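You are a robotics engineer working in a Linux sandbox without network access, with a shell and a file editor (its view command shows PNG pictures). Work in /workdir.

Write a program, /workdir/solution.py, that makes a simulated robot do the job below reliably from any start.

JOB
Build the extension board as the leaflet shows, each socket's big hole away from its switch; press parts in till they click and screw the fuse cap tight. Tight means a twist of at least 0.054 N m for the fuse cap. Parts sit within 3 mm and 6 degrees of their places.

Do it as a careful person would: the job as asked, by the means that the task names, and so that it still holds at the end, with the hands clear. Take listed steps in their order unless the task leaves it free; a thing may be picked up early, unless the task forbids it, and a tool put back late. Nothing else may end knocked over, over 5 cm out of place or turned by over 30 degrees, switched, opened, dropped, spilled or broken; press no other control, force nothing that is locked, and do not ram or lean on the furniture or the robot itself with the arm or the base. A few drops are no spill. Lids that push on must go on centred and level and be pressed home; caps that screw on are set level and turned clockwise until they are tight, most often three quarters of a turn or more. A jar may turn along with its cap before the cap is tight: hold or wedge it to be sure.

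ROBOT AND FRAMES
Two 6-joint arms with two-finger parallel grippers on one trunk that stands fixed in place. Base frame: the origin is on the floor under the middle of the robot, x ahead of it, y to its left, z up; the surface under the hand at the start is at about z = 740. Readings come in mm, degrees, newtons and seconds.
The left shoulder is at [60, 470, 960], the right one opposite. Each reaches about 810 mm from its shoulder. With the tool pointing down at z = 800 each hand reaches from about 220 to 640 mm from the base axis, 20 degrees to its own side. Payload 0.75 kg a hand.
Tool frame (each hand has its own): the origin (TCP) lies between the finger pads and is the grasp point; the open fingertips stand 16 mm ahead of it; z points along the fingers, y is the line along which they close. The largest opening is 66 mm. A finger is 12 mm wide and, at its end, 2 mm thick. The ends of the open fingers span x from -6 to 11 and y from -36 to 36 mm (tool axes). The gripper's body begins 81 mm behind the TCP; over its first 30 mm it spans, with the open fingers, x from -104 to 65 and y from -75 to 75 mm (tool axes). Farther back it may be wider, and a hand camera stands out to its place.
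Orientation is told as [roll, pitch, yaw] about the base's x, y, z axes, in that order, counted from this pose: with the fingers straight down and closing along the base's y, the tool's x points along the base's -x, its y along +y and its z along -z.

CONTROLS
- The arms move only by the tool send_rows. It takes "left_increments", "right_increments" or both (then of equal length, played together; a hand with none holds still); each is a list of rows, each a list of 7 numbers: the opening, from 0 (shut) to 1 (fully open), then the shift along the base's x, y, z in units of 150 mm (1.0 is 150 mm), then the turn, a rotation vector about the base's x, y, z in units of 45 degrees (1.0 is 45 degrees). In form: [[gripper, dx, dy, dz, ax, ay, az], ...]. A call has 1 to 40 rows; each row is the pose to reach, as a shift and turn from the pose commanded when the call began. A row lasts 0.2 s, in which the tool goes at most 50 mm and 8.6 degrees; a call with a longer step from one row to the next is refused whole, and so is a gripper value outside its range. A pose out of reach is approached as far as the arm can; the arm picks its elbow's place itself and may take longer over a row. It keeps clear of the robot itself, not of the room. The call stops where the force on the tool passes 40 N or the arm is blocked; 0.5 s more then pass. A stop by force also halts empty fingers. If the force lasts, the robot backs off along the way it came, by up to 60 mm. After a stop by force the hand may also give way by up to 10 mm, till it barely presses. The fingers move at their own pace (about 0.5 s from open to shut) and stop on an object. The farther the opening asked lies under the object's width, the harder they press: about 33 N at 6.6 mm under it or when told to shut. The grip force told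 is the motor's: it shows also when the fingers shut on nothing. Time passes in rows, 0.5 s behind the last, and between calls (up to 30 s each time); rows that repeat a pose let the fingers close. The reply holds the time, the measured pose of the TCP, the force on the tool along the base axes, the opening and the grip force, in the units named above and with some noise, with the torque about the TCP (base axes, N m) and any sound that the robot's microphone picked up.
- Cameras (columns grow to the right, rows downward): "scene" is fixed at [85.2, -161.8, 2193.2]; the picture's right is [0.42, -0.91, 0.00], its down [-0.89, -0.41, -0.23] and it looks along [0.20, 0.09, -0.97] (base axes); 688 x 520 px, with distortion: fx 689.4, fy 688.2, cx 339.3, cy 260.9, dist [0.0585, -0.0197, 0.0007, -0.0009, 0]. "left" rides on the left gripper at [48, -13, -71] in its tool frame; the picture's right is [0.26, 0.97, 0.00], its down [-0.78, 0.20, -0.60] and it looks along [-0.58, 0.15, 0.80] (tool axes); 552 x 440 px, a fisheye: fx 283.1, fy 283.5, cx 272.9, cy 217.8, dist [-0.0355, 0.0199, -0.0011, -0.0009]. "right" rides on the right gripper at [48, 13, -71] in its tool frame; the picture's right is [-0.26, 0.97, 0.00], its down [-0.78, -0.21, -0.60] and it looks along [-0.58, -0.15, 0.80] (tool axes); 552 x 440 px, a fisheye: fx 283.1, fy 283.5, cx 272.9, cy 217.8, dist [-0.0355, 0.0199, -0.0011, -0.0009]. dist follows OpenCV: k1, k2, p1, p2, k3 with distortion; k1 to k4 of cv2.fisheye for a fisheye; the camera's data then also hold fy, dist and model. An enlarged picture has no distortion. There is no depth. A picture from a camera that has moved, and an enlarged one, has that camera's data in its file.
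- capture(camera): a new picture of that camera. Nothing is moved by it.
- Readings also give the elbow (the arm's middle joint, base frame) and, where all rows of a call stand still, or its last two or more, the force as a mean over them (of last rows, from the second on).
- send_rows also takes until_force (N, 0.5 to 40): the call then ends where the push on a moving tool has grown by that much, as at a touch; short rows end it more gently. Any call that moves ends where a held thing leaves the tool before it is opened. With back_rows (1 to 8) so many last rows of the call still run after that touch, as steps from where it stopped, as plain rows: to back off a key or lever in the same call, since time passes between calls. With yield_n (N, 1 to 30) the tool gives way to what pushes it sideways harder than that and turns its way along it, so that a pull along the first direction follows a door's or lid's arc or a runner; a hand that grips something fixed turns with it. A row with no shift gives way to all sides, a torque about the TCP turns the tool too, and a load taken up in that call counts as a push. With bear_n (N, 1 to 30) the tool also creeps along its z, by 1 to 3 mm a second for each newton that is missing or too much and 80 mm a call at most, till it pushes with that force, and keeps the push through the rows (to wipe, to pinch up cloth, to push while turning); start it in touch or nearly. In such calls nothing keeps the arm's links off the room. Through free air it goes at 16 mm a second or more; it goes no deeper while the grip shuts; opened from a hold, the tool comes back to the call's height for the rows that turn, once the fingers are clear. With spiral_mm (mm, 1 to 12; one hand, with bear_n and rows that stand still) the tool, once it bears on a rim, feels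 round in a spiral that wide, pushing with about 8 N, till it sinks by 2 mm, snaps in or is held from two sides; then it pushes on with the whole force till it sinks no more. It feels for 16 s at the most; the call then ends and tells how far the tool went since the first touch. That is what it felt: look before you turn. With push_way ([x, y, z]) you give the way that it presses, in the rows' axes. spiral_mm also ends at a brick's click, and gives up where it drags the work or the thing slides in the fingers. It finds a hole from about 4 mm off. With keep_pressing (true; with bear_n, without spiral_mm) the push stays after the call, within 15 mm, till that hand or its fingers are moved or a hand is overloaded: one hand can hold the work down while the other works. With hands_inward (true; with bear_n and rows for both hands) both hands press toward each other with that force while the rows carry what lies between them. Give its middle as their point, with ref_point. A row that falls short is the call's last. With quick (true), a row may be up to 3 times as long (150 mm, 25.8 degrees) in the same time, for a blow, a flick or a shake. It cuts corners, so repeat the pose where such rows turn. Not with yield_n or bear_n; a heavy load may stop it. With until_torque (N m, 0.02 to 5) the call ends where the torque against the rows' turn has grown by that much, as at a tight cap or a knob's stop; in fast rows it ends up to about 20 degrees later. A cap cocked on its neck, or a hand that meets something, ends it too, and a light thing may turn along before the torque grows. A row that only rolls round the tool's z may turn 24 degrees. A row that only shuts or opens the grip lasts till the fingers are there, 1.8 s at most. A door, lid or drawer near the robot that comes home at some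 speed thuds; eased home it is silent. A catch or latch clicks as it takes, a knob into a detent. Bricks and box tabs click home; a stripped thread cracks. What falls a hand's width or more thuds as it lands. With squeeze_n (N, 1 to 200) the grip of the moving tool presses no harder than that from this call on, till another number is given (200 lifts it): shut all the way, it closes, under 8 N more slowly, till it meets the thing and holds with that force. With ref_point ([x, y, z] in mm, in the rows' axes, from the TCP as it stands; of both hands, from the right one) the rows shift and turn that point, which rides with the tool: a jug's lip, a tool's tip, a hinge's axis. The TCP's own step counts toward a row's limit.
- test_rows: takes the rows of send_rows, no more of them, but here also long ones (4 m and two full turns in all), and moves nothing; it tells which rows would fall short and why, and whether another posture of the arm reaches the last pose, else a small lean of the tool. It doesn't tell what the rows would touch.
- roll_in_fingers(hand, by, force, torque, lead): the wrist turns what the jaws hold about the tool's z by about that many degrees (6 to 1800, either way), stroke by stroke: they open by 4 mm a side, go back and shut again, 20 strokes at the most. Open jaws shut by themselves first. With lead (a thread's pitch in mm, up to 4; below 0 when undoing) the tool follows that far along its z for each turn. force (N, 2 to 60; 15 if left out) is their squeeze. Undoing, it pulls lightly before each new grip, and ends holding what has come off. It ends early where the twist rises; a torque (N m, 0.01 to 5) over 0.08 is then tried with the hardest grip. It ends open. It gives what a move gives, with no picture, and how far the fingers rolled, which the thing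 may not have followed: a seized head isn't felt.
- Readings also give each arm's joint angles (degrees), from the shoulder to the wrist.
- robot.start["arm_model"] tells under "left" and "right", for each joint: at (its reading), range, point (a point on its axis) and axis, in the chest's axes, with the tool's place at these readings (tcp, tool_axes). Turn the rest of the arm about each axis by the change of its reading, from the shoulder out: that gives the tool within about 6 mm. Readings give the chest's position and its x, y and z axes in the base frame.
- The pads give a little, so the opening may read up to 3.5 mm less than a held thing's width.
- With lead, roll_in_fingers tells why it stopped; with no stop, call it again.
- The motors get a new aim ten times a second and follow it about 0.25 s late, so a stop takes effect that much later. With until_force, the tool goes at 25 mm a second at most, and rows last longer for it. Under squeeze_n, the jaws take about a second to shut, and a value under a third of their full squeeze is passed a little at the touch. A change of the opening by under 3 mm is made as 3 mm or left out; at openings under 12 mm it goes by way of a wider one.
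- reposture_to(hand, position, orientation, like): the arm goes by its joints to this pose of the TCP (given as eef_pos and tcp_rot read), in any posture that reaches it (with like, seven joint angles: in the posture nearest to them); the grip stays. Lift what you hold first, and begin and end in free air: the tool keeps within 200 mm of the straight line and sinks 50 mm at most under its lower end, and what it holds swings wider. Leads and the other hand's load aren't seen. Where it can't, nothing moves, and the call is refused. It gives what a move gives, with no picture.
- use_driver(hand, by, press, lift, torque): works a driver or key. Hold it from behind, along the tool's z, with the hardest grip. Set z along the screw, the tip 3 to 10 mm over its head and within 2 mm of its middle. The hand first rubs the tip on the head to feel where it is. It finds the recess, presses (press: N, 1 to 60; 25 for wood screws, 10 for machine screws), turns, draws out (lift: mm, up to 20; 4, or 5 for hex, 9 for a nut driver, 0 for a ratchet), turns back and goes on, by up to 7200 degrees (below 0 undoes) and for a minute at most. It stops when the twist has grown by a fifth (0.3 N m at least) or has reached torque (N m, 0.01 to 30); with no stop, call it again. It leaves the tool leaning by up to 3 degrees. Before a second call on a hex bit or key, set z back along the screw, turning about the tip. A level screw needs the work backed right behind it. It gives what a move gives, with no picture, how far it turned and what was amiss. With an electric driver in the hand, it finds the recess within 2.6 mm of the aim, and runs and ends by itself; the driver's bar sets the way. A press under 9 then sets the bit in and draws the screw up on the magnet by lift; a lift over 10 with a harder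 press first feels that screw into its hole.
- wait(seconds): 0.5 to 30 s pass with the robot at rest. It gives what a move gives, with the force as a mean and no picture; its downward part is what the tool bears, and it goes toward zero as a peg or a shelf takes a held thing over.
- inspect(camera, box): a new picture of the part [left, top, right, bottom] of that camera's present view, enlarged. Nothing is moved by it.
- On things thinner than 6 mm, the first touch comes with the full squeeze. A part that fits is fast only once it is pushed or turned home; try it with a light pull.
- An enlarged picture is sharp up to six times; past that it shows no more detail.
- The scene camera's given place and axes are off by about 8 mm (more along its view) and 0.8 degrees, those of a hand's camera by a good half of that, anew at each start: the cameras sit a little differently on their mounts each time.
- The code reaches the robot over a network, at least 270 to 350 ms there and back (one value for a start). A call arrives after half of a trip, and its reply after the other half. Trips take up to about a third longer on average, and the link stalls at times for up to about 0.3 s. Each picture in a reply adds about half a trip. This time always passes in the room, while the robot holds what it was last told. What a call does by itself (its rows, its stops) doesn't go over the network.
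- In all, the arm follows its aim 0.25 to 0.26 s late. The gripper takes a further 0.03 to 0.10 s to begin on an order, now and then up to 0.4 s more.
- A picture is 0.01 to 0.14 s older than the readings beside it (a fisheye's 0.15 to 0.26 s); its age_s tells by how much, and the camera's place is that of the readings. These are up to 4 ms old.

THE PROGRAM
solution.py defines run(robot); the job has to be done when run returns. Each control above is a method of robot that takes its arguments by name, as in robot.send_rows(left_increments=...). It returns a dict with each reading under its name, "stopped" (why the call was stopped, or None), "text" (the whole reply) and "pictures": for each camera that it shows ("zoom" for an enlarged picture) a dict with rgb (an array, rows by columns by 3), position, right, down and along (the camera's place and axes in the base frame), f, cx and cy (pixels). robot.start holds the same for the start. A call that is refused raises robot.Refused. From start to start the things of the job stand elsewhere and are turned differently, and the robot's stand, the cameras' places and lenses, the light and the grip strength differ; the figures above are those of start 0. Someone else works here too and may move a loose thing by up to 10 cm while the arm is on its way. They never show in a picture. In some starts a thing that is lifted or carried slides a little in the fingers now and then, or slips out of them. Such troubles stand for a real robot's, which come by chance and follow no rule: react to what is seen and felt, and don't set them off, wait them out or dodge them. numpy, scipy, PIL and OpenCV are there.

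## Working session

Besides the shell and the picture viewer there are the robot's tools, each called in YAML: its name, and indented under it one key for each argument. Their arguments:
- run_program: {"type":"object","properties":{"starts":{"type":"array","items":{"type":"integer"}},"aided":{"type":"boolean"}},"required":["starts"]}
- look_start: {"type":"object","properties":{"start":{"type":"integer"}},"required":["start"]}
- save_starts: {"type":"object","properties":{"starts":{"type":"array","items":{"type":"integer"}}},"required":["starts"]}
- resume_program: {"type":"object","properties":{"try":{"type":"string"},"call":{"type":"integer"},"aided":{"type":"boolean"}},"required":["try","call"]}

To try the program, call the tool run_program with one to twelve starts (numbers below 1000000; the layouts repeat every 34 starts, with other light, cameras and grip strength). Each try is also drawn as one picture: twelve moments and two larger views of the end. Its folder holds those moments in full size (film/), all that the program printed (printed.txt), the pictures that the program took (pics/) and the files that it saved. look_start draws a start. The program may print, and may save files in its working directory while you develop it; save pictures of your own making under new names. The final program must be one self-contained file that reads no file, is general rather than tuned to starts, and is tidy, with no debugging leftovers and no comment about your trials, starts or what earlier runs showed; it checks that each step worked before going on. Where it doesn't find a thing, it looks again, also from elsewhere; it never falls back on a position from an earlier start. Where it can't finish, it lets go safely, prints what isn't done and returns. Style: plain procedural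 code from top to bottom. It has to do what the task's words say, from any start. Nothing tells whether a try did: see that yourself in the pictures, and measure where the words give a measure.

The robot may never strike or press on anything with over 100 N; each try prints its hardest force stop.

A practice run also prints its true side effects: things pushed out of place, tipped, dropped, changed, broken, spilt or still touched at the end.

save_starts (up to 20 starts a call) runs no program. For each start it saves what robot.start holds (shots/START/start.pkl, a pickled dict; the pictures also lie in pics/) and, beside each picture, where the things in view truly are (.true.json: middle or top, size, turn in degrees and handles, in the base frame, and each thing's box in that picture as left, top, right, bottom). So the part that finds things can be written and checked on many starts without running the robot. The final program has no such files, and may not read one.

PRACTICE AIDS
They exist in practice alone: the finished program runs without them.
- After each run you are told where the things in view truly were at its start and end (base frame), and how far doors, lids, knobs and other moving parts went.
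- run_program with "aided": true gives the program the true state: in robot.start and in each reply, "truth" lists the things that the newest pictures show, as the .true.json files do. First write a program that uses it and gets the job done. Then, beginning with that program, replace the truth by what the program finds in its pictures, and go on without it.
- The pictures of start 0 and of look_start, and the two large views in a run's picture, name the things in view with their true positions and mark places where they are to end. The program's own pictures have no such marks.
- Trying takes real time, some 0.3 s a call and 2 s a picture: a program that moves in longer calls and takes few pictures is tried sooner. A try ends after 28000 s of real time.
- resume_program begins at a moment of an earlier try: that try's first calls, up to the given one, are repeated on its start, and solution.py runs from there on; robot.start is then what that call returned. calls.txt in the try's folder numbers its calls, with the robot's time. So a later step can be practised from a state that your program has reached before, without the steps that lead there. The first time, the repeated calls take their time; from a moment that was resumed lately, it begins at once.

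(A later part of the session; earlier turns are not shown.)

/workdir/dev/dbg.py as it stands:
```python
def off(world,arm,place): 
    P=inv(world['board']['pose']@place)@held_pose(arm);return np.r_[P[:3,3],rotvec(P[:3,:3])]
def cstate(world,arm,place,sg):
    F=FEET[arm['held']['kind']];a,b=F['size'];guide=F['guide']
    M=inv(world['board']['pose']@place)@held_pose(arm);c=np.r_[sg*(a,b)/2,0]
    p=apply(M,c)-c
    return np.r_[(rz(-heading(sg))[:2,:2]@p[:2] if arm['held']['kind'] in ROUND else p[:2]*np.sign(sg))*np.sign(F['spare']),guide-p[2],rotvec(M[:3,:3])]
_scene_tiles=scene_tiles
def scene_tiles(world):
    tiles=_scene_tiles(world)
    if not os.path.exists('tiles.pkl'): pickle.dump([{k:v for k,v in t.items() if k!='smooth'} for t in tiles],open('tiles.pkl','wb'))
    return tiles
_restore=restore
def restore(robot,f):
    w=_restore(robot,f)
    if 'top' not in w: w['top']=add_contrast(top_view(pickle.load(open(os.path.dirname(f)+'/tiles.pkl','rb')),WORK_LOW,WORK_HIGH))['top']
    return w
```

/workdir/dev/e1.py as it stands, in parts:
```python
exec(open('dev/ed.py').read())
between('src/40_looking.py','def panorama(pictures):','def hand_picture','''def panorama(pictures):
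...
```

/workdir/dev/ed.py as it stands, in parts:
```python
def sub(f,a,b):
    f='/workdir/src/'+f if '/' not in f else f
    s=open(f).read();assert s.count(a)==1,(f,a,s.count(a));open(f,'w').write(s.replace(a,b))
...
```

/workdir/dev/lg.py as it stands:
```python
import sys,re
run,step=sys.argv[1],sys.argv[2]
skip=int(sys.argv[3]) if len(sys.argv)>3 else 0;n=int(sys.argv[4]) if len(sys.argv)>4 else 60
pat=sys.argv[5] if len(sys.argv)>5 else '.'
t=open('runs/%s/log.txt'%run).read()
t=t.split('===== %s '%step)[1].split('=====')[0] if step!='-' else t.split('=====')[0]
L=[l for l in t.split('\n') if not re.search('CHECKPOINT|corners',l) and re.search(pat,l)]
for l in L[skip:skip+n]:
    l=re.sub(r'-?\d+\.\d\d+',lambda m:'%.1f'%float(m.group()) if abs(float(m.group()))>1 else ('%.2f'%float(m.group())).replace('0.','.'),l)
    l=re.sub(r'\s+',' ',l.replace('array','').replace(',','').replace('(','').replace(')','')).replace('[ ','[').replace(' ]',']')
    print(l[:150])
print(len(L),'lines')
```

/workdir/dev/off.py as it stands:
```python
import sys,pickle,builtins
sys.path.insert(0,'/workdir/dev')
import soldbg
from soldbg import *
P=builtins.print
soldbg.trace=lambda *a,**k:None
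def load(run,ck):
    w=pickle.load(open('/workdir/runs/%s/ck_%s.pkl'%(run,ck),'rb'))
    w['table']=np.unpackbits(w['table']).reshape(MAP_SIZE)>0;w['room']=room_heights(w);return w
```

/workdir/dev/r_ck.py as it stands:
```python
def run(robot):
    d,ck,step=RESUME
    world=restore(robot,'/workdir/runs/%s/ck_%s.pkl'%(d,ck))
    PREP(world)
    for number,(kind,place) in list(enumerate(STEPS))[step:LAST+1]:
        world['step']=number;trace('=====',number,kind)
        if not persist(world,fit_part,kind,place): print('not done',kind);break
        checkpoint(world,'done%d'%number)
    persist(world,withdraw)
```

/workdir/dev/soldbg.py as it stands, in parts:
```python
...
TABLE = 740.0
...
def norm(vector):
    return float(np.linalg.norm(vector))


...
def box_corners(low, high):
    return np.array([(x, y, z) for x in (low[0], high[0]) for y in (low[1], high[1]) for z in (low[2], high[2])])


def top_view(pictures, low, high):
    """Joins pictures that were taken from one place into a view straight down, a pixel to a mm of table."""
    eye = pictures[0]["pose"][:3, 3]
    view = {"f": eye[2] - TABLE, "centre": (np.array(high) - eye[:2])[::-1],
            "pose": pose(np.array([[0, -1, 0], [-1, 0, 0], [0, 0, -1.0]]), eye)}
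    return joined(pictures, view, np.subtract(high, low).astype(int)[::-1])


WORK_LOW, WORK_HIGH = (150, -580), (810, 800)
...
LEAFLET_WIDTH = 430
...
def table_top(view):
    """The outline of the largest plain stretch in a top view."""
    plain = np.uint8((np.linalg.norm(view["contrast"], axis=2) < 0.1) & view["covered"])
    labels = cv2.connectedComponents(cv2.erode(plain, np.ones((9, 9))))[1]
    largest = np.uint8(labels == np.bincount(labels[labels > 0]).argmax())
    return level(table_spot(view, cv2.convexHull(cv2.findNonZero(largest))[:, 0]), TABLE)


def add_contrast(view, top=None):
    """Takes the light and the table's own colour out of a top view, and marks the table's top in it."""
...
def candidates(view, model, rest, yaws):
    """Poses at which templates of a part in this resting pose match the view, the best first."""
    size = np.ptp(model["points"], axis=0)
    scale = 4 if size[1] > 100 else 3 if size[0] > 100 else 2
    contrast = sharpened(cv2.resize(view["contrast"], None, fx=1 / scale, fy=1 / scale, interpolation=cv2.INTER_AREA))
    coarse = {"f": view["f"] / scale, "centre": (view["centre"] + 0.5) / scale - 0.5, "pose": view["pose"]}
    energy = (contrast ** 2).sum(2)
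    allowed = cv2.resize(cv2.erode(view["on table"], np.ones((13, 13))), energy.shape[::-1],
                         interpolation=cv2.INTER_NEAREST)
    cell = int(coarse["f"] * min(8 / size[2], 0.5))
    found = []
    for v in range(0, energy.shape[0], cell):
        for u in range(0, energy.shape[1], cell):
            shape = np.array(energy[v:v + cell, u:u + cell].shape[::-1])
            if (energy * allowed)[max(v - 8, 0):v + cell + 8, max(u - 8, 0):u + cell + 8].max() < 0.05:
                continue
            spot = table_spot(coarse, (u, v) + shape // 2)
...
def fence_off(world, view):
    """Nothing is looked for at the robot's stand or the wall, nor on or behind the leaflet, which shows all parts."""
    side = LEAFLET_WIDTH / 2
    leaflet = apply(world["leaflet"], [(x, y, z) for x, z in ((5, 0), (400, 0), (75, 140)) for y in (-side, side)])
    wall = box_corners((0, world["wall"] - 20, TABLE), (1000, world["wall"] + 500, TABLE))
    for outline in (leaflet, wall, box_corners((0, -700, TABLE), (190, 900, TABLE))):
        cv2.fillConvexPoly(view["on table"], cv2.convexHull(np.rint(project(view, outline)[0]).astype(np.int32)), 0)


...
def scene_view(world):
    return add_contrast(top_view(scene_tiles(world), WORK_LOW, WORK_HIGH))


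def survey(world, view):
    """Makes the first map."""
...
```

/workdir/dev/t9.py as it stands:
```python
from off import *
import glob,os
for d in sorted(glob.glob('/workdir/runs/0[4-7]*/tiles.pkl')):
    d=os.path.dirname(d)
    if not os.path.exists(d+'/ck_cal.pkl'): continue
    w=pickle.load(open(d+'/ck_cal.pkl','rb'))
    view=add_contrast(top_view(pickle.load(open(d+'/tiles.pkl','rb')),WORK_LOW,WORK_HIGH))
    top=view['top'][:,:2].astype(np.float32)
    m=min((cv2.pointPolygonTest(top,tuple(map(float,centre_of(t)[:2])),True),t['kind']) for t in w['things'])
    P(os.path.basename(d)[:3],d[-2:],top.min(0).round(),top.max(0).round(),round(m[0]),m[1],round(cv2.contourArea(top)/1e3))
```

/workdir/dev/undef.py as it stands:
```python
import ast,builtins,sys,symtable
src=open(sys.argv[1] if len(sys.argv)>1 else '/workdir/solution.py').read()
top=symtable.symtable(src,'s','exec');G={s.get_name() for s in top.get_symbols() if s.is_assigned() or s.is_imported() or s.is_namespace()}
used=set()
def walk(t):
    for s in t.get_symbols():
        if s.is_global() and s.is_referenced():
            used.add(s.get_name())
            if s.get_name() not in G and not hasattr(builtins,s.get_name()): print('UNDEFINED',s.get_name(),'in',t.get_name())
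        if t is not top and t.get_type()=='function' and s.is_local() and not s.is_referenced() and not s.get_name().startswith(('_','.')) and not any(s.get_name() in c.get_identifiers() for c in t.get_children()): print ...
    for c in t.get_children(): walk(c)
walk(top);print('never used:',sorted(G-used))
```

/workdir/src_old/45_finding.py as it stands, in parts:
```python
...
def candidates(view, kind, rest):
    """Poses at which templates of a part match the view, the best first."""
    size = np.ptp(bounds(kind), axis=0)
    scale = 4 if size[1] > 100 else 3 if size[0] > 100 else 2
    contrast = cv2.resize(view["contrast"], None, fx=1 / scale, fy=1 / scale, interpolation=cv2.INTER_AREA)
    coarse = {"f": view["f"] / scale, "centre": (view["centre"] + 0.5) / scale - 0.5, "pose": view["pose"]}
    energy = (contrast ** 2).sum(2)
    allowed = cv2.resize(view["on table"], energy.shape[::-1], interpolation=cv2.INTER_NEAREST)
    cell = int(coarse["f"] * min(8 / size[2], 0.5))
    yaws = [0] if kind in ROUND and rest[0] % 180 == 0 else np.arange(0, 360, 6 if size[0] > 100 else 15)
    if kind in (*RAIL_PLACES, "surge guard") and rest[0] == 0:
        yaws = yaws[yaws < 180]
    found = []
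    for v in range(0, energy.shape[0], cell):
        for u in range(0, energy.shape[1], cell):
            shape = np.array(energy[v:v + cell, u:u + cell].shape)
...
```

```bash
cd /workdir/dev && python3 t9.py > /tmp/t9.txt; wc -l /tmp/t9.txt; awk '{print $NF, $0}' /tmp/t9.txt | sort -n | head -4; sed 's/.*\] //' /tmp/t9.txt | sort -n | head -8; grep CHECKPOINT ../runs/077_start88/log.txt | grep done16
```

```text
81 /tmp/t9.txt
35 065 44 [ 551. -262.] [743. -19.] -733 live rail 35
597 071 58 [ 270. -417.] [810. 764.] -37 surge guard 597
639 049 t5 [ 269. -407.] [810. 779.] 32 live rail 639
645 065 51 [ 249. -412.] [810. 771.] 30 live rail 645
-733 live rail 35
-104 switch 693
-37 surge guard 597
-27 neutral rail 714
12 socket 699
12 switch 693
24 surge guard 651
30 live rail 645
CHECKPOINT done16 819
```

```bash
cd /workdir/dev && grep -E '\] -[0-9]|\] 12 ' /tmp/t9.txt; cat > t7.py <<'EOF'
from off import *
from PIL import Image
out=[]
for run in sys.argv[1:]:
    tiles=pickle.load(open('/workdir/runs/%s/tiles.pkl'%run,'rb'))
    view=add_contrast(top_view(tiles,WORK_LOW,WORK_HIGH))
    im=view['rgb'].copy()
    plain=np.uint8((np.linalg.norm(view['contrast'],axis=2)<0.1)&view['covered'])
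    im[plain==0]=im[plain==0]*(1,.6,.6)
    cs,_=cv2.findContours(view['on table'],cv2.RETR_LIST,cv2.CHAIN_APPROX_NONE);cv2.drawContours(im,cs,-1,(0,255,0),2)
    out.append(cv2.resize(im,None,fx=.55,fy=.55,interpolation=cv2.INTER_AREA))
Image.fromarray(np.vstack([np.hstack(out[i:i+2]) for i in range(0,len(out),2)])).save('/workdir/v/m.jpg',quality=88)
EOF
python3 t7.py $(grep -E '\] -[0-9]|\] 12 ' /tmp/t9.txt | awk '{s=$2; sub("t","",s); print $1"_start"s}')
```

```text
049 12 [ 214. -564.] [810. 620.] 12 socket 699
049 20 [ 199. -547.] [810. 625.] -27 neutral rail 714
065 44 [ 551. -262.] [743. -19.] -733 live rail 35
065 47 [ 178. -491.] [810. 700.] -104 switch 693
071 56 [ 193. -427.] [810. 755.] 12 switch 693
071 58 [ 270. -417.] [810. 764.] -37 surge guard 597
```

View /workdir/v/m.jpg

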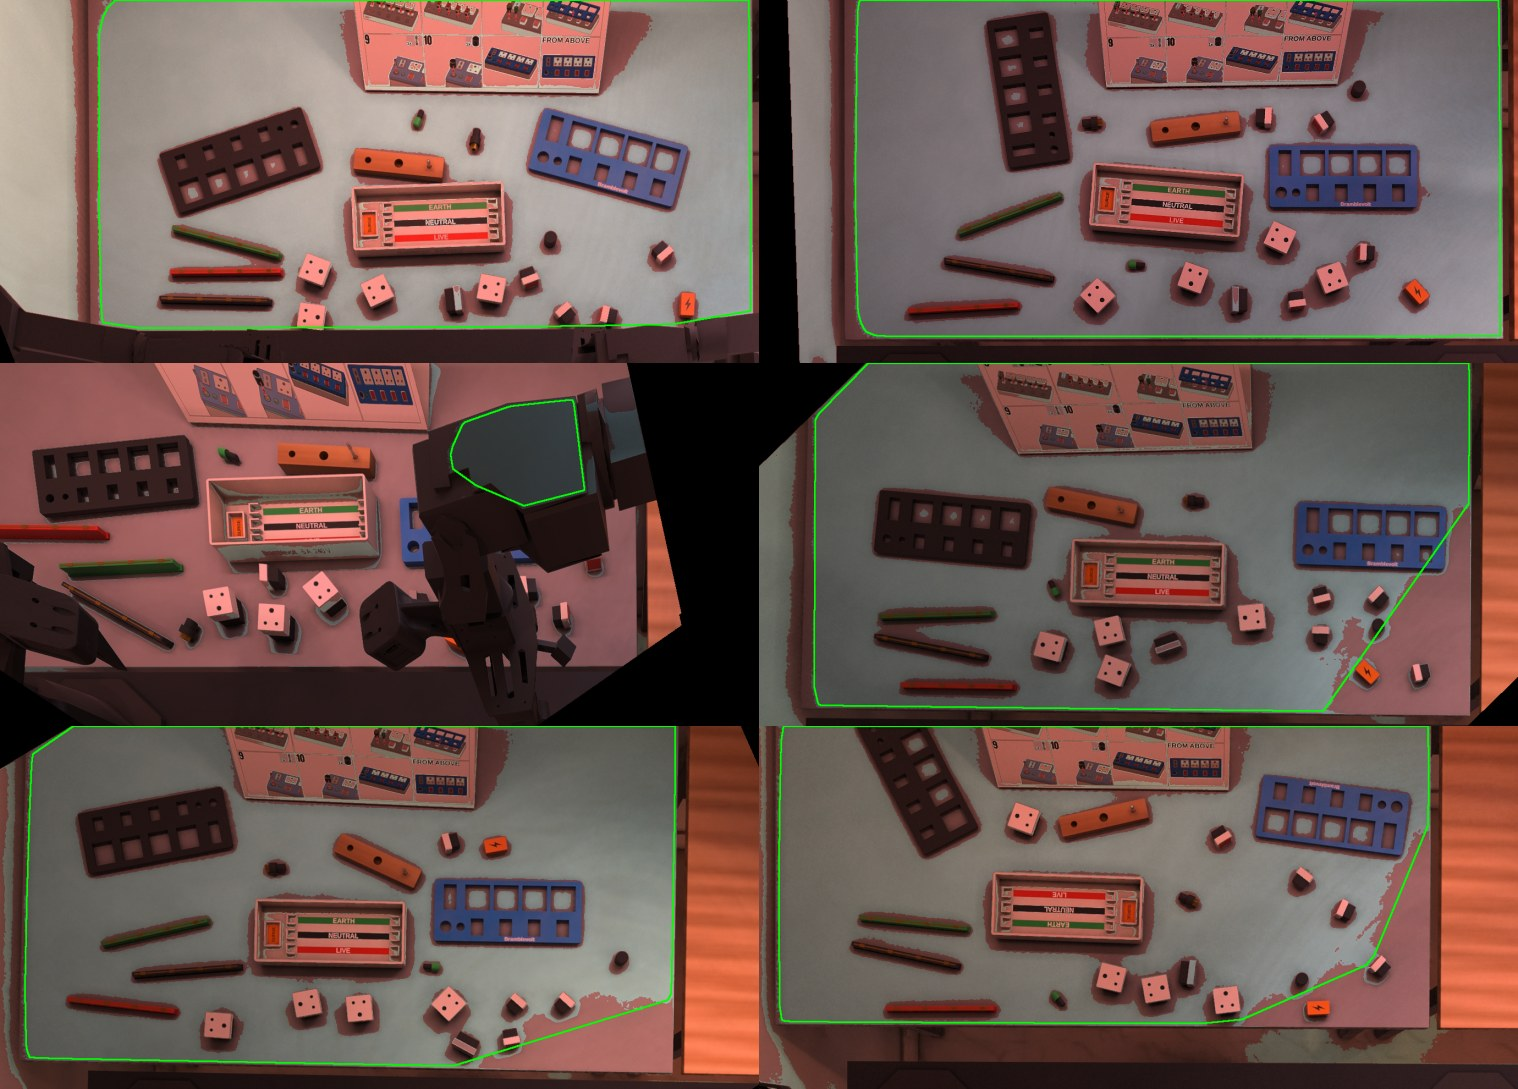

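```bash
cd /workdir && cat > /tmp/e2.py <<'EOF'
exec(open('dev/ed.py').read())
sub('src/45_finding.py','''    """The outline of the largest plain stretch in a top view."""''','''    """The corners of the rectangle that holds the largest plain stretch in a top view."""''')
sub('src/45_finding.py','''cv2.convexHull(cv2.findNonZero(largest))[:, 0]), TABLE)''','''cv2.boxPoints(cv2.minAreaRect(cv2.findNonZero(largest)))), TABLE)''')
sub('src/45_finding.py','''    allowed = cv2.resize(cv2.erode(view["on table"], np.ones((13, 13))), energy.shape[::-1],
                         interpolation=cv2.INTER_NEAREST)''','''    allowed = cv2.resize(view["on table"], energy.shape[::-1], interpolation=cv2.INTER_NEAREST)''')
sub('src/70_surveying.py','''WORK_LOW, WORK_HIGH))


def survey''','''WORK_LOW, WORK_HIGH), world.get("top"))


def survey''')
sub('src/45_finding.py','''for x, z in ((5, 0), (400, 0), (75, 140)) for y in (-side, side)])
    wall = box_corners((0, world["wall"] - 20, TABLE), (1000, world["wall"] + 500, TABLE))
    for outline in (leaflet, wall, box_corners((0, -700, TABLE), (190, 900, TABLE))):''','''for x, z in ((0, 0), (400, 0), (70, 140)) for y in (-side, side)])
    wall = box_corners((0, world["wall"] - 25, TABLE), (1000, world["wall"] + 500, TABLE))
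    for outline in (leaflet, wall, box_corners((0, -700, TABLE), (195, 900, TABLE))):''')
sub('src/45_finding.py','''    side = LEAFLET_WIDTH / 2
''','''    side = LEAFLET_WIDTH / 2 + 6
''')
EOF
python3 /tmp/e2.py && ./build.sh dev/dbg.py && cp solution.py dev/soldbg.py && cd dev && python3 t9.py > /tmp/t9.txt;  awk '{print $NF, $0}' /tmp/t9.txt | sort -n | sed -n '1,3p;79,81p'; sed 's/.*\] //' /tmp/t9.txt | sort -n | head -6; cd ..; cat > dev/which.py <<'EOF'
RESUME=('077_start76','done17',18);LAST=18
def PREP(world): pass
EOF
./build.sh dev/dbg.py dev/which.py dev/r_ck.py
```

```text
43 065 44 [ 536. -264.] [746. -10.] -732 live rail 43
638 071 58 [ 270. -417.] [810. 764.] 25 live rail 638
642 049 t5 [ 269. -407.] [810. 779.] 32 live rail 642
755 064 35 [ 170. -383.] [818. 801.] 62 switch 755
755 065 52 [ 180. -455.] [810. 743.] 48 surge guard 755
760 048 t1 [ 158. -366.] [810. 800.] 77 switch 760
-732 live rail 43
-26 neutral rail 716
13 socket 706
24 live rail 656
25 live rail 638
30 live rail 659
```

resume_program:
  try: "077_start76"
  call: 929

```text
start 76: the program ran to its end; ended at 2353 s after 120 calls; force stops 0; side effects: none; picture: runs/078_start76/film.png
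truly, at the start (base frame, mm): board shell middle [449.0, 159.0, 757.0], turned 87.0 degrees; earth rail middle [355.0, 379.0, 748.0], turned 86.0 degrees; neutral rail middle [309.0, 444.0, 748.0], turned -89.0 degrees; live rail middle [248.0, 433.0, 748.0], turned -89.0 degrees; cartridge fuse middle [569.0, 101.0, 760.0], turned -107.0 degrees; surge guard middle [387.0, -277.0, 748.0], turned -150.0 degrees; grid frame middle [651.0, 450.0, 746.0], turned -17.0 degrees; socket module middle [262.0, 228.0, 754.0], turned -89.0 degrees; switch module middle [491.0, -36.0, 751.0], turned -130.0 degrees; socket module middle [333.0, 137.0, 754.0], turned -76.0 degrees; switch module middle [274.0, -316.0, 751.0], turned -89.0 degrees; socket module middle [609.0, -23.0, 754.0], turned -5.0 degrees; switch module middle [546.0, -102.0, 751.0], turned -86.0 degrees; socket module middle [324.0, -7.0, 754.0], turned 46.0 degrees; switch module middle [310.0, -181.0, 751.0], turned 55.0 degrees; charging module middle [278.0, -110.0, 751.0], turned 170.0 degrees
truly, at the end (base frame, mm): board shell middle [435.0, 171.0, 757.0], turned 85.0 degrees; earth rail middle [410.0, 193.0, 754.0], turned 85.0 degrees; neutral rail middle [437.0, 191.0, 754.0], turned -95.0 degrees; live rail middle [464.0, 188.0, 754.0], turned 85.0 degrees; surge guard middle [426.0, 63.0, 754.0], turned 86.0 degrees; grid frame middle [435.0, 171.0, 775.0], turned 85.0 degrees; socket module middle [416.0, 221.0, 778.0], turned 84.0 degrees; switch module middle [474.0, 268.0, 778.0], turned -96.0 degrees; socket module middle [411.0, 169.0, 778.0], turned 85.0 degrees; switch module middle [460.0, 112.0, 778.0], turned 85.0 degrees; socket module middle [420.0, 273.0, 778.0], turned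 84.0 degrees; switch module middle [470.0, 216.0, 778.0], turned 84.0 degrees; socket module middle [407.0, 117.0, 778.0], turned 85.0 degrees; switch module middle [465.0, 164.0, 778.0], turned 84.0 degrees; charging module middle [402.0, 67.0, 778.0], turned -94.0 degrees; pilot lamp middle [458.0, 82.0, 779.0], turned 136.0 degrees
```

```bash
cd /workdir && python3 dev/lg.py 078_start76 18 0 80 '.' | cut -c1-170
```

```text
cap 
[931] board .83 [.29 .13 .06 .16 -.05 -.05] #1
[934] neck 10.8 [-.36 .48 -.65 .26 .25 -.09] [-23.1 15.8 -.77] 
[935] slid [-4.0 5.5 -.12] [9.8 -9.3 -4.9] 
[936] slid [.38 2.4 -.13] [9.4 -9.7 -3.7] 
[937] slid [1.7 1.4 -.13] [8.6 -9.2 -5.5] 
[949] board anew .93 [-17.5 14.3 -7.4 -.57 -0.4 -2.5] 
[949] board now [-11.7 12.9 0. 0. 0. -1.8] [1.5 2.3 0.] 
[949] plan cap right False 4.3 22.3 32 [446.5 -46.5 740.] [271.0 -9.7 740.] tilts [0 0] 
[951] look cap .95 [-1.2 -1.6 -.44 -.23 -.33 -.85] #2
[951] bore 1.0 
[954] at grasp [.18 .76 1.4 .15 .14 -.16] [0.8 1.8 1.2] 
[955] shut 20.6 22.3 [.27 1.1 1.0 .26 .04 -.15] [0.8 0.2 7.] 
[957] in hand cap [.84 .83 .74] [0. 0. 0. -0. -0. 0.] #3
[959] in hand cap [.54 .87 .81] [-.33 -.17 -.08 -.27 -.28 .19] #4
[961] put down [.68 2. -.57 .12 -.24 -.06] [-0.3 0.6 9.5] 
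[964] plan cap left True 0.8 22.3 32 [271.0 -9.7 740.] [464.9 39.8 797.5] tilts [0 0] 
[967] look cap .94 [.73 2.4 -.44 .09 -0.2 3.4] #5
[967] bore 1.0 
[969] at grasp [.69 .01 1.8 -.08 .15 -.01] [1. -0.9 2.1] 
[970] shut 20.9 22.3 [0.6 .12 1.4 -.13 .06 -.11] [0.5 1.5 6.4] 
[972] in hand cap [.75 .72 .69] [0. -0. -0. 0. -0. -0.] #6
[975] in hand cap [.73 .86 .79] [.09 -.01 -.56 0.4 -.01 -.12] #7
[975] board .83 [-.33 0.3 .19 .25 .04 -.12] #8
[977] in hand cap [.77 .74 .69] [.09 -.01 -.56 0.4 -.01 -.12] #9
[977] board .75 [.23 -.34 .24 .07 .06 -.12] #10
[978] above [1. 0.] [-1.3 -.58 -15.3 .06 9.6 -.06] 
[980] dipped [-.23 -.54 1.1 -.15 9.8 .01] [-0.7 -0.7 1.1] 
[981] stage [0.2 -1.1 4.2 .36 9.7 -.24] [-5.7 7.9 0.8] 
[982] stage [-.76 -1.1 3.5 .39 4.8 -.15] [-9.6 10.7 1.5] 
[983] stage [-.93 .22 3.0 .53 -.08 -1.3] [-9.8 11.1 2.8] 
[984] stage [-1.1 .18 2.8 .12 -.18 -1.4] [7.4 -7.6 -1.5] 
[987] in hand cap [.24 .67 0.5] [1.3 .47 -.19 -.51 1.1 .02] #11
[987] board .82 [.15 -.86 0.2 -.06 -.01 0.4] #12
[987] in? 4.9 [0.7 .56 4.7 1.1 .83 -2.3] 
[987] TRIES cap 1 
[989] stroke 280.0 150.1 [-3.8 -1.2 -.51] [.01 .01 .04] [-5.1 4.3 5.1] 19.9 
[997] board .89 [-2.1 -.33 -.27 -.29 .27 -0.5] #13
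[997] seat cap [0.9 .79] [[-.26 0.3 3.4 -.52 1.1 -.48] [-2.4 -.96 4.8 -3.9 7.6 3.1]] #14
[1002] stroke 312.0 155.8 [.21 -0.2 -.44] [0.1 -.04 0.0] [-0.8 1.5 0.4] 19.9 
[1008] board .83 [-.31 0.3 -.39 .13 -.08 -.06] #15
[1008] seat cap [.91 .91] [[-.24 .02 1.3 -.66 1.7 .14] [-1.3 -.79 2.5 -3.5 4.6 -4.7]] #16
[1012] stroke 312.0 155.9 [-.62 -.23 -1.7] [.17 -.02 0.0] [2. -1.1 2.] 19.9 
[1020] board .89 [-.44 -.11 .26 -0.1 .04 -.08] #17
[1020] seat cap [.91 .71] [[-.13 -.07 -.06 -.99 .69 -.63] [-1.3 -.96 4.1 1.6 -1.8 2.8]] #18
[1024] ROBOT send_rows stopped in row 5 left hand: the torque grew by the amount asked; the commanded pose is now the measured one
[1024] stroke 312.0 -125.1 [-.39 -.17 1.6] [-.04 -.14 -.05] [-4. 3. -2.1] 20.4 
[1032] board .93 [-.05 -.19 .08 -.03 .07 -0.1] #19
[1032] seat cap [.91 .72] [[-.23 .08 -.14 -.72 .78 -.79] [-1.3 -.77 3.7 2.0 -1.3 -2.6]] #20
[1038] ROBOT send_rows stopped in row 5 left hand: the torque grew by the amount asked; the commanded pose is now the measured one
[1038] stroke 312.0 -130.4 [-.67 -1.1 -1.2] [-.16 -.11 -.03] [-3.5 4.2 -2.2] 20.2 
[1046] board .92 [-.17 .01 -.05 .05 -.02 .02] #21
[1046] seat cap [.92 .67] [[-.25 .14 -.16 -.56 1.1 .14] [-1.4 -.62 3.7 2.2 -.94 -2.7]] #22
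53 lines
```

View /workdir/runs/078_start76/film.png

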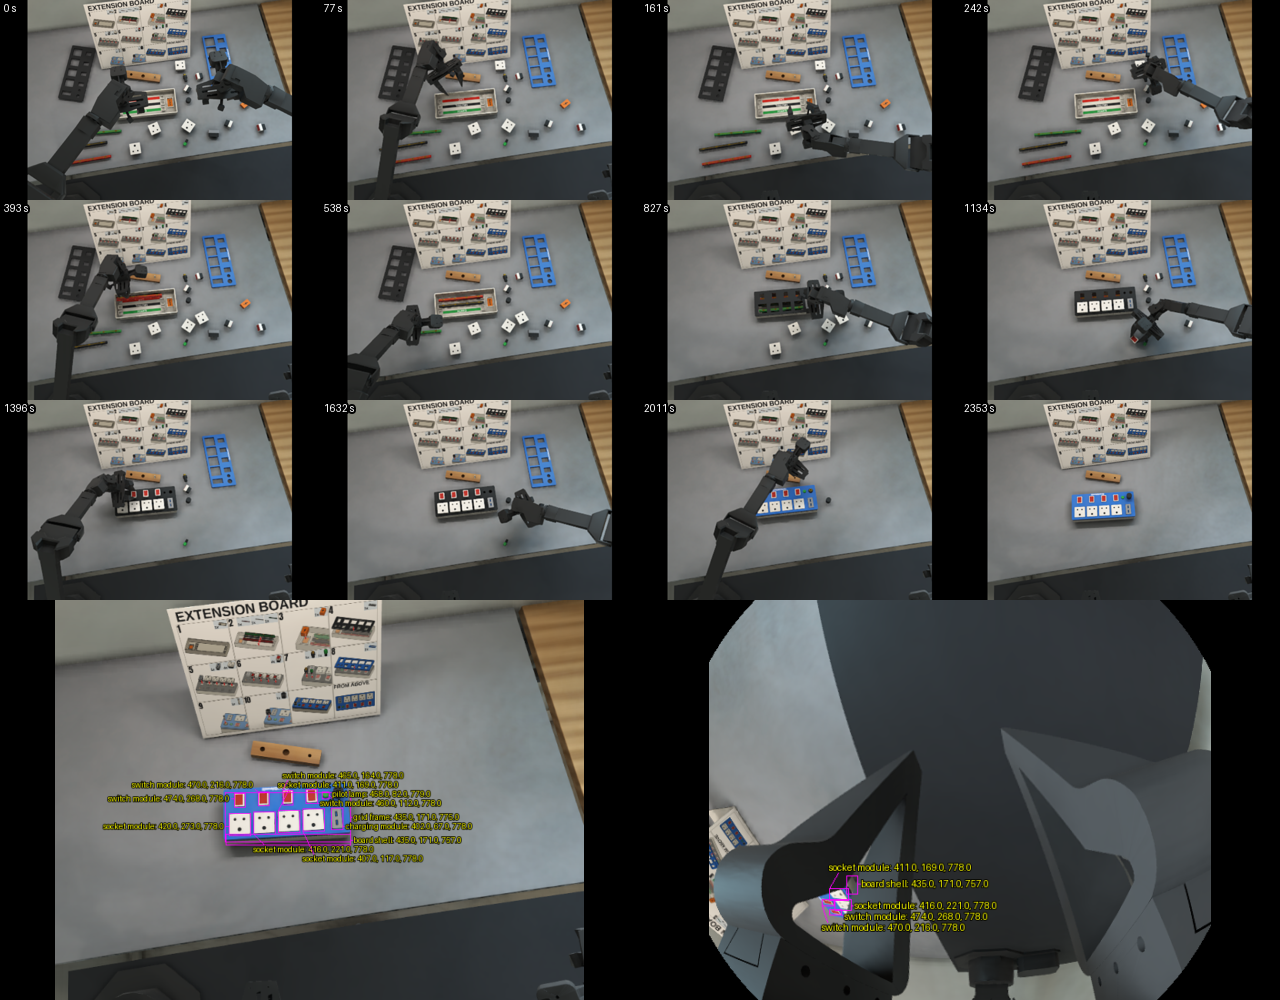

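```bash
cd /workdir; ls; ls src; wc -l src/*; cat build.sh; ls runs | tail -20; df -h . | tail -1
```

```text
__pycache__
build.sh
dev
mont.py
pics
runs
shots
solution.py
src
src_049
src_bak_061
src_bak_064
src_bak_066
src_bak_070
src_bak_073
src_bak_077
src_old
start0
v
00_base.py
10_shapes.py
15_parts.py
20_vision.py
30_arms.py
40_looking.py
45_finding.py
50_clearance.py
55_moving.py
60_calibrating.py
65_planning.py
70_surveying.py
75_handling.py
80_inserting.py
85_screwing.py
90_main.py
   128 src/00_base.py
    88 src/10_shapes.py
   106 src/15_parts.py
   288 src/20_vision.py
   141 src/30_arms.py
   106 src/40_looking.py
   241 src/45_finding.py
    95 src/50_clearance.py
   184 src/55_moving.py
    70 src/60_calibrating.py
   244 src/65_planning.py
   182 src/70_surveying.py
   235 src/75_handling.py
   329 src/80_inserting.py
    95 src/85_screwing.py
   124 src/90_main.py
  2656 total
#!/bin/bash
cd /workdir; cat src/[0-9]*.py dev/tracing.py "$@" > solution.py; python3 -m py_compile solution.py
074_start80
074_start81
074_start82
074_start83
074_start84
075_start55
076_start56
077_start76
077_start79
077_start80
077_start81
077_start85
077_start86
077_start87
077_start88
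077_start89
077_start90
077_start91
077_start92
078_start76
/dev/vda        252G   34G   48G  42% /
```

```bash
cd /workdir; ./build.sh dev/dbg.py && cp solution.py dev/soldbg.py; python3 dev/undef.py; cat dev/dbg.py; cat dev/tracing.py | head -80
```

```text
unused x in lathe
unused y in lathe
unused diameter in lathe
unused T in placed
unused seen in refine
unused world in enlarge
unused ys in enlarge
unused side in fence_off
unused rests in find_things
unused spacing in frame_points
unused spacing in finger_points
unused without in relief
unused stations in resample
unused T in sensitivity
unused maps in options
unused inserting in options
unused tools in options
unused but in board_model
unused kind in things_of
unused states in things_of
unused yaws in search_round
unused thing in neighbours
unused reach in neighbours
unused doubt in best_fit
unused enough in look_in_hand
unused kind in tilted_poses
unused corner in tilted_poses
unused tried in best_corner
unused guide in work_in
unused others in lift_out
unused maps in come_over
unused k in log
unused k in print
never used: ['TUNE', '_', 'grasps_of', 'rail_faces', 'run', 'sys', 'time']
def off(world,arm,place): 
    P=inv(world['board']['pose']@place)@held_pose(arm);return np.r_[P[:3,3],rotvec(P[:3,:3])]
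def cstate(world,arm,place,sg):
    F=FEET[arm['held']['kind']];a,b=F['size'];guide=F['guide']
    M=inv(world['board']['pose']@place)@held_pose(arm);c=np.r_[sg*(a,b)/2,0]
    p=apply(M,c)-c
    return np.r_[(rz(-heading(sg))[:2,:2]@p[:2] if arm['held']['kind'] in ROUND else p[:2]*np.sign(sg))*np.sign(F['spare']),guide-p[2],rotvec(M[:3,:3])]
_scene_tiles=scene_tiles
def scene_tiles(world):
    tiles=_scene_tiles(world)
    if not os.path.exists('tiles.pkl'): pickle.dump([{k:v for k,v in t.items() if k!='smooth'} for t in tiles],open('tiles.pkl','wb'))
    return tiles
_restore=restore
def restore(robot,f):
    w=_restore(robot,f)
    if 'top' not in w: w['top']=add_contrast(top_view(pickle.load(open(os.path.dirname(f)+'/tiles.pkl','rb')),WORK_LOW,WORK_HIGH))['top']
    return w
import pickle,time,os,sys
from PIL import Image
np.set_printoptions(precision=2,suppress=True,linewidth=220)
TRACE={'n':0,'world':None}
import builtins
def log(*a,**k):
    with open('log.txt','a') as f: builtins.print(*a,file=f)
def print(*a,**k):
    log(*a);builtins.print(*a,flush=True)
def trace(*a,picture=None,fits=()):
    tag=''
    if picture is not None:
        TRACE['n']+=1;tag='#%d'%TRACE['n']
        im=(255*(picture['rgb']/255.)**.7).astype(np.uint8)
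        for r in fits:
            if r is None: continue
            px=project(picture,apply(r['pose'],r['edges']['points']))[0]
            for (u,v),m in zip(px,r['matched']):
                cv2.circle(im,(int(round(u)),int(round(v))),1,(0,255,0) if m>.5 else (255,0,255),-1)
        Image.fromarray(im).save('o%03d.jpg'%TRACE['n'],quality=88)
        pickle.dump({'jpg':cv2.imencode('.jpg',picture['rgb'],[1,96])[1],**{k:v for k,v in picture.items() if k not in('rgb','smooth')},
           'fits':[r and r['pose'] for r in fits],'tag':a[:2],'arms':{h:{k:v for k,v in arm.items() if k!='lens'} for h,arm in TRACE['world']['arms'].items()},
           'things':TRACE['world']['things']},open('p%03d.pkl'%TRACE['n'],'wb'))
    log('[%d]'%TRACE['world']['robot'].calls,*[str(x).replace('np.float64','') for x in a],tag,flush=True)
KNOWN=('time_s','eef_pos','tcp_rot','wrist_force','mean force','moment','opening','gripper_force','joint angles','elbow','chest position','chest axes','stops so far')
class Counted:
    def __init__(s,robot,calls=0): s.r=robot;s.calls=calls;s.start=robot.start;s.Refused=robot.Refused;s.last=robot.start
    def __getattr__(s,name):
        def f(**k):
            r=getattr(s.r,name)(**k);s.calls+=1;s.last=r
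            extra=[l for l in r['text'].split('\n') if l.split(':')[0].replace('left_','').replace('right_','') not in KNOWN and 'joints allow' not in l and name!='inspect']
            if extra: log('[%d] ROBOT'%s.calls,name,' | '.join(extra)[:400])
            return r
        return f
def checkpoint(world,name):
    pickle.dump({**{k:v for k,v in world.items() if k not in('robot','room','table')},'table':np.packbits(world['table']),'calls':world['robot'].calls,'start':{'pictures':{'scene':world['robot'].start['pictures']['scene']}}},open('ck_%s.pkl'%name,'wb'))
    log('CHECKPOINT',name,world['robot'].calls)
def restore(robot,f):
    w=pickle.load(open(f,'rb'));w['robot']=Counted(robot,w['calls']);w['robot'].start=w['start'];TRACE['world']=w
    w['table']=np.unpackbits(w['table']).reshape(MAP_SIZE)>0;w['room']=room_heights(w);take_readings(w,robot.start);return w
TUNE={}
```

```bash
cd /workdir; cat src/00_base.py src/90_main.py src/85_screwing.py
```

```text
"""Builds the extension board with two arms.

Every part is found by fitting a small solid model to enlarged pictures. The scene camera
gives the map of the table; the hand cameras guide each grasp and each insertion.
Lengths are in mm, angles in degrees, and poses are 4 x 4 matrices in the base frame.
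"""
import contextlib
import itertools

import cv2
import numpy as np
from scipy.linalg import block_diag
from scipy.optimize import linprog
from scipy.spatial.transform import Rotation

cv2.setNumThreads(1)

DEG = np.pi / 180
TABLE = 740.0
HANDS = ("left", "right")
UP = np.array([0.0, 0.0, 1.0])


class Setback(Exception):
    """Something didn't go as planned: the hands are cleared and the table is looked over afresh."""


# ---------------------------------------------------------------- poses

def rot(vector):
    """Rotation matrix of a rotation vector in degrees."""
    return cv2.Rodrigues(np.asarray(vector, float) * DEG)[0]


def rotvec(R):
    return Rotation.from_matrix(R).as_rotvec() / DEG


def turn(axis, angle):
    """Rotation about one axis. Like the functions below it, it also takes whole arrays."""
    angle = np.asarray(angle) * DEG
    R = np.zeros((*angle.shape, 3, 3))
    i, j = (axis + 1) % 3, (axis + 2) % 3
    R[..., axis, axis] = 1
    R[..., i, i] = R[..., j, j] = np.cos(angle)
    R[..., j, i] = np.sin(angle)
    R[..., i, j] = -R[..., j, i]
    return R


def rx(angle):
    return turn(0, angle)


def ry(angle):
    return turn(1, angle)


def rz(angle):
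    return turn(2, angle)


def pose(R=np.eye(3), p=(0, 0, 0)):
    T = np.zeros((*np.broadcast_shapes(R.shape[:-2], np.shape(p)[:-1]), 4, 4))
    T[..., :3, :3], T[..., :3, 3], T[..., 3, 3] = R, p, 1
    return T


def at(x, y, z, yaw=0.0):
    return pose(rz(yaw), (x, y, z))


def inv(T):
    R = T[..., :3, :3].swapaxes(-1, -2)
    return pose(R, -(R @ T[..., :3, 3:])[..., 0])


def apply(T, points):
    return np.asarray(points, float) @ T[..., :3, :3].swapaxes(-1, -2) + (T[:, None, :3, 3] if T.ndim > 2 else T[:3, 3])


def shifted(T, shift):
    return pose(T[..., :3, :3], T[..., :3, 3] + shift)


def raised(T, height):
    return shifted(T, np.multiply.outer(height, UP))


def nudged(T, twist):
    """T shifted by twist[:3] and turned about its own origin by twist[3:], in base axes."""
    return pose(rot(twist[3:]) @ T[:3, :3], T[:3, 3] + twist[:3])


def twist_to(A, B):
    """The twist that nudges A onto B."""
    return np.r_[B[:3, 3] - A[:3, 3], rotvec(B[:3, :3] @ A[:3, :3].T)]


def norm(vector):
    return float(np.linalg.norm(vector))


def angle_between(a, b):
    return np.arctan2(norm(np.cross(a, b)), np.dot(a, b)) / DEG


def wrap(angle):
    return (angle + 180) % 360 - 180


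def heading(vector):
    vector = np.asarray(vector)
    return np.arctan2(vector[..., 1], vector[..., 0]) / DEG


def lever(offset):
    """Carries a twist about one point over to a point that lies at this offset from it."""
    L = np.eye(6)
    L[:3, 3:] = np.cross(np.eye(3), offset).T * DEG
    return L


def spread(shift, turn):
    """Covariance of a pose from the standard deviations of its shift and its turn."""
    return np.diag(np.r_[np.broadcast_to(shift, 3), np.broadcast_to(turn, 3)] ** 2.0)


# ---------------------------------------------------------------- the job

def get_ready(world):
    """Maps the table and calibrates both arms."""
    for postures in (PARKED, ASIDE):
        for hand, arm in world["arms"].items():
            reposture(world, arm, postures[hand])
        try:
            survey(world, scene_view(world))
            break
        except Setback as setback:
            print(f"Looking again: {setback}.")
    else:
        raise Setback("the board and the leaflet aren't to be found")
    trace([(t["kind"], round(t["merit"], 2)) for t in world["things"]])
    for arm in world["arms"].values():
        if not persist(world, calibrate, arm):
            raise Setback(f"the {arm['hand']} arm can't be calibrated")
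    world["room"] = room_heights(world)
    persist(world, remap)
    persist(world, bring_nearer)


def follow_cover(world, place):
    """Only in its place can a cover lie as low as that on the board. It then shows where the board has got to."""
    for cover in things_of(world, "cover"):
        error = twist_to(world["board"]["pose"] @ place, cover["pose"])
        if norm(error[:2]) < 40 and abs(error[2]) < 6.5 and abs(error[5]) < 30:
            move_board(world, nudged(world["board"]["pose"], error * (1, 1, 0, 0, 0, 1)))


def part_in(world, kind, place):
    """The part that is in this place already, be it put in or fallen in; None if there is none."""
    if kind == "cover":
        follow_cover(world, place)
    board = world["board"]["pose"]
    for thing in things_of(world, kind, STANDING):
        if thing["state"] == "seated" and norm((thing["place"] - place)[:3, 3]) < 1:
            return thing
        for T in equivalents(kind, thing["pose"]) if thing["state"] == "loose" else ():
            error = twist_to(board @ place, T)
            if norm(error[:2]) < 2 and error[2] < FEET[kind]["guide"] - 2 and norm(error[3:]) < 9:
                thing.update(state="seated", place=place, pose=board @ place, height=max(error[2], 0), clicked=False)
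                return thing
    return None


def fit_part(world, kind, place):
    """Does one step of the leaflet, going on from wherever an earlier attempt has left it."""
    thing = part_in(world, kind, place)
    if thing is None:
        arm = next((arm for arm in world["arms"].values() if arm["held"]), None)
        if arm is None:
            bring_within_reach(world, kind, raised(world["board"]["pose"] @ place, release_height(kind)))
            move = fetch(world, kind, raised(world["board"]["pose"] @ place, release_height(kind)))
            arm = move["arm"]
            arm["place"] = pose((inv(world["board"]["pose"]) @ move["to"])[:3, :3], place[:3, 3])
        thing = insert(world, arm, arm["place"])
        if kind != "cap" and is_home(world, arm, thing):
            return
    if kind == "cap":
        return screw_tight(world, thing)
    for offset in (22, -30, 74) if kind in LONG else (0, 0):
        if thing["clicked"] or is_home(world, press_with_fingertips(world, thing, offset), thing):
            return
    raise Setback(f"the {kind} doesn't go home")


def clear_hands(world, keep=()):
    """Lifts the hands off the work and puts down what they hold, but for these kinds."""
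    for arm in world["arms"].values():
        if not arm["held"] and arm["grip"] == 0 and arm["opening"] > 3:
            set_grip(world, arm, arm["opening"] + 8)
        if tool_pose(arm)[2, 3] < TABLE + 110:
            rise(world, arm)
        if arm["held"] and arm["held"]["kind"] not in keep:
            put_aside(world, arm)


def withdraw(world):
    clear_hands(world)
    park(world)


def persist(world, step, *arguments):
    """True once the step is done. After a setback, or a fit that breaks down, the map is renewed."""
    for attempt in range(8):
        try:
            if attempt:
                clear_hands(world, keep=["fuse"])
                remap(world)
            step(world, *arguments)
            return True
        except (Setback, ValueError, world["robot"].Refused) as setback:
            print(f"Setback: {setback}.")
    return False


def run(robot):
    robot = Counted(robot)
    world = {"robot": robot, "arms": {hand: new_arm(robot.start, hand) for hand in HANDS}, "moves": 0}
    TRACE["world"] = world
    take_readings(world, robot.start)
    try:
        get_ready(world)
    except (Setback, robot.Refused) as setback:
        print(f"Nothing is done: {setback}.")
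        return
    checkpoint(world, "cal")
    build(world, 0)


def build(world, first):
    for number, (kind, place) in list(enumerate(STEPS))[first:]:
        world["step"] = number
        trace("=====", number, kind)
        if not persist(world, fit_part, kind, place):
            print("Not done:", ", ".join(kind for kind, _ in STEPS[number:]) + ".")
            break
        checkpoint(world, "done%d" % number)
    else:
        print("The extension board is built and its fuse cap is tight.")
    if not persist(world, withdraw):
        print("The hands aren't parked.")
# ---------------------------------------------------------------- bringing the holder within reach

NECK = np.array([-113, -30, 54.5])


def slide_board(world, hand):
    """Draws the board, by the holder's neck, to a little nearer to this hand's shoulder than it stood at first."""
    home = apply(world["home"], NECK)
    goal = home + rz(heading(SHOULDERS[hand] - home))[:, 0] * 20
    if norm((goal - apply(world["board"]["pose"], NECK))[:2]) < 6:
        return
    arm, T = come_over(world, NECK, 24)
    arrive(world, arm, raised(T, 22), FINGERTIP[None], 1.0)
    glide(world, arm, T, 3)
    set_grip(world, arm, 0, squeeze_n=200)
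    trace("neck", arm["opening"], twist_to(T, tool_pose(arm)), goal - apply(world["board"]["pose"], NECK))
    for _ in range(3 if 8 < arm["opening"] < 21 else 0):
        left = (goal - apply(tool_pose(arm), FINGERTIP)) * (1, 1, 0)
        glide(world, arm, shifted(true_pose(arm, arm["target"]), 0.8 * left), 2)
        trace("slid", goal - apply(tool_pose(arm), FINGERTIP), arm["force"])
    relax(world, arm)
    set_grip(world, arm, 28)
    rise(world, arm)
    remap(world)
    trace("board now", twist_to(world["home"], world["board"]["pose"]), goal - apply(world["board"]["pose"], NECK))


def bring_within_reach(world, kind, goal):
    """The fuse goes in with the hand that takes it from its block, and the cap with one that points straight down."""
    arm = min(world["arms"].values(), key=lambda arm: norm(SHOULDERS[arm["hand"]] - goal[:3, 3]))
    if kind == "cap" and leeway(joints_for(arm, pose(DOWN, goal[:3, 3] + 60 * UP))) < 10:
        slide_board(world, arm["hand"])
    move = kind == "fuse" and next_move(world, things_of(world, kind), goal)
    if move and move["final"] and move["cost"] > 11:
        slide_board(world, move["arm"]["hand"])


# ---------------------------------------------------------------- screwing the cap on
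# The wrist turns it stroke by stroke with a light grip, which slips before the thread could strip.

PITCH, TWIST, CAP_GRIP = 2.0, 0.08, 23.0


def clear_turn(world, arm, q):
    """The widest range of the last joint in which the hand's body keeps clear of everything."""
    angles = np.arange(-156.0, 157, 4)
    path = np.c_[np.tile(q[:5], (len(angles), 1)), angles]
    gaps = clearances(relief(world)[2:], true_pose(arm, path), BODY_POINTS)[0]
    blocked = np.r_[-1, np.flatnonzero((gaps < 5) | near_stand(arm, path, BODY_POINTS)), len(angles)]
    widest = np.diff(blocked).argmax()
    if np.diff(blocked)[widest] < 10:
        raise Setback("the hand has no room to turn the cap")
    return angles[blocked[widest] + 1], angles[blocked[widest + 1] - 1]


def turn_cap(world, arm, last):
    """One clockwise stroke up to this angle of the last joint; True if the growing twist ended it."""
    set_grip(world, arm, 0, squeeze_n=10)
    angles = np.arange(0, last - arm["target"][5], 8)[1:]
    if not len(angles):
        return False
    path = joints_for(arm, raised(true_pose(arm, arm["target"]), -PITCH * angles / 360))
    path[:, 5] += angles
    reply = follow(world, arm, path, pressing=True, until_torque=TWIST)
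    trace("stroke", angles[-1], arm["joints"][5], twist_to(true_pose(arm, path[-1]), tool_pose(arm))[:3], reply[arm["hand"] + "_moment"], arm["force"], arm["opening"])
    return "torque" in (reply["stopped"] or "")


def screw_tight(world, cap):
    """Goes on till the cap is right down and has twice stopped the wrist."""
    def grip_pose(R):
        return pose(R, apply(cap["pose"], (0, 0, cap["height"] + CAP_GRIP)))

    def upright(arm):
        return np.r_[joints_for(arm, raised(grip_pose(DOWN), 30))[:5], 0]

    arm, stops = min(world["arms"].values(), key=lambda arm: (leeway(upright(arm)) < 2, is_parked(arm))), 0
    park(world, but=arm)
    for _ in range(12):
        q = upright(arm)
        q[5], last = clear_turn(world, arm, joints_for(arm, grip_pose(DOWN)))
        arm["grip"] = 40
        travel(world, arm, q)
        look_at_seat(world, arm, cap)
        if stops >= 2 and cap["height"] < 1.5:
            return
        T = grip_pose(true_pose(arm, q)[:3, :3])
        arrive(world, arm, raised(T, 8), np.array([(0, 0, 9)]), 0.8)
        glide(world, arm, T, 3)
        stops = stops + 1 if turn_cap(world, arm, last) else 0
        set_grip(world, arm, 40)
        rise(world, arm, 30)
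    raise Setback("the cap doesn't get tight")
```

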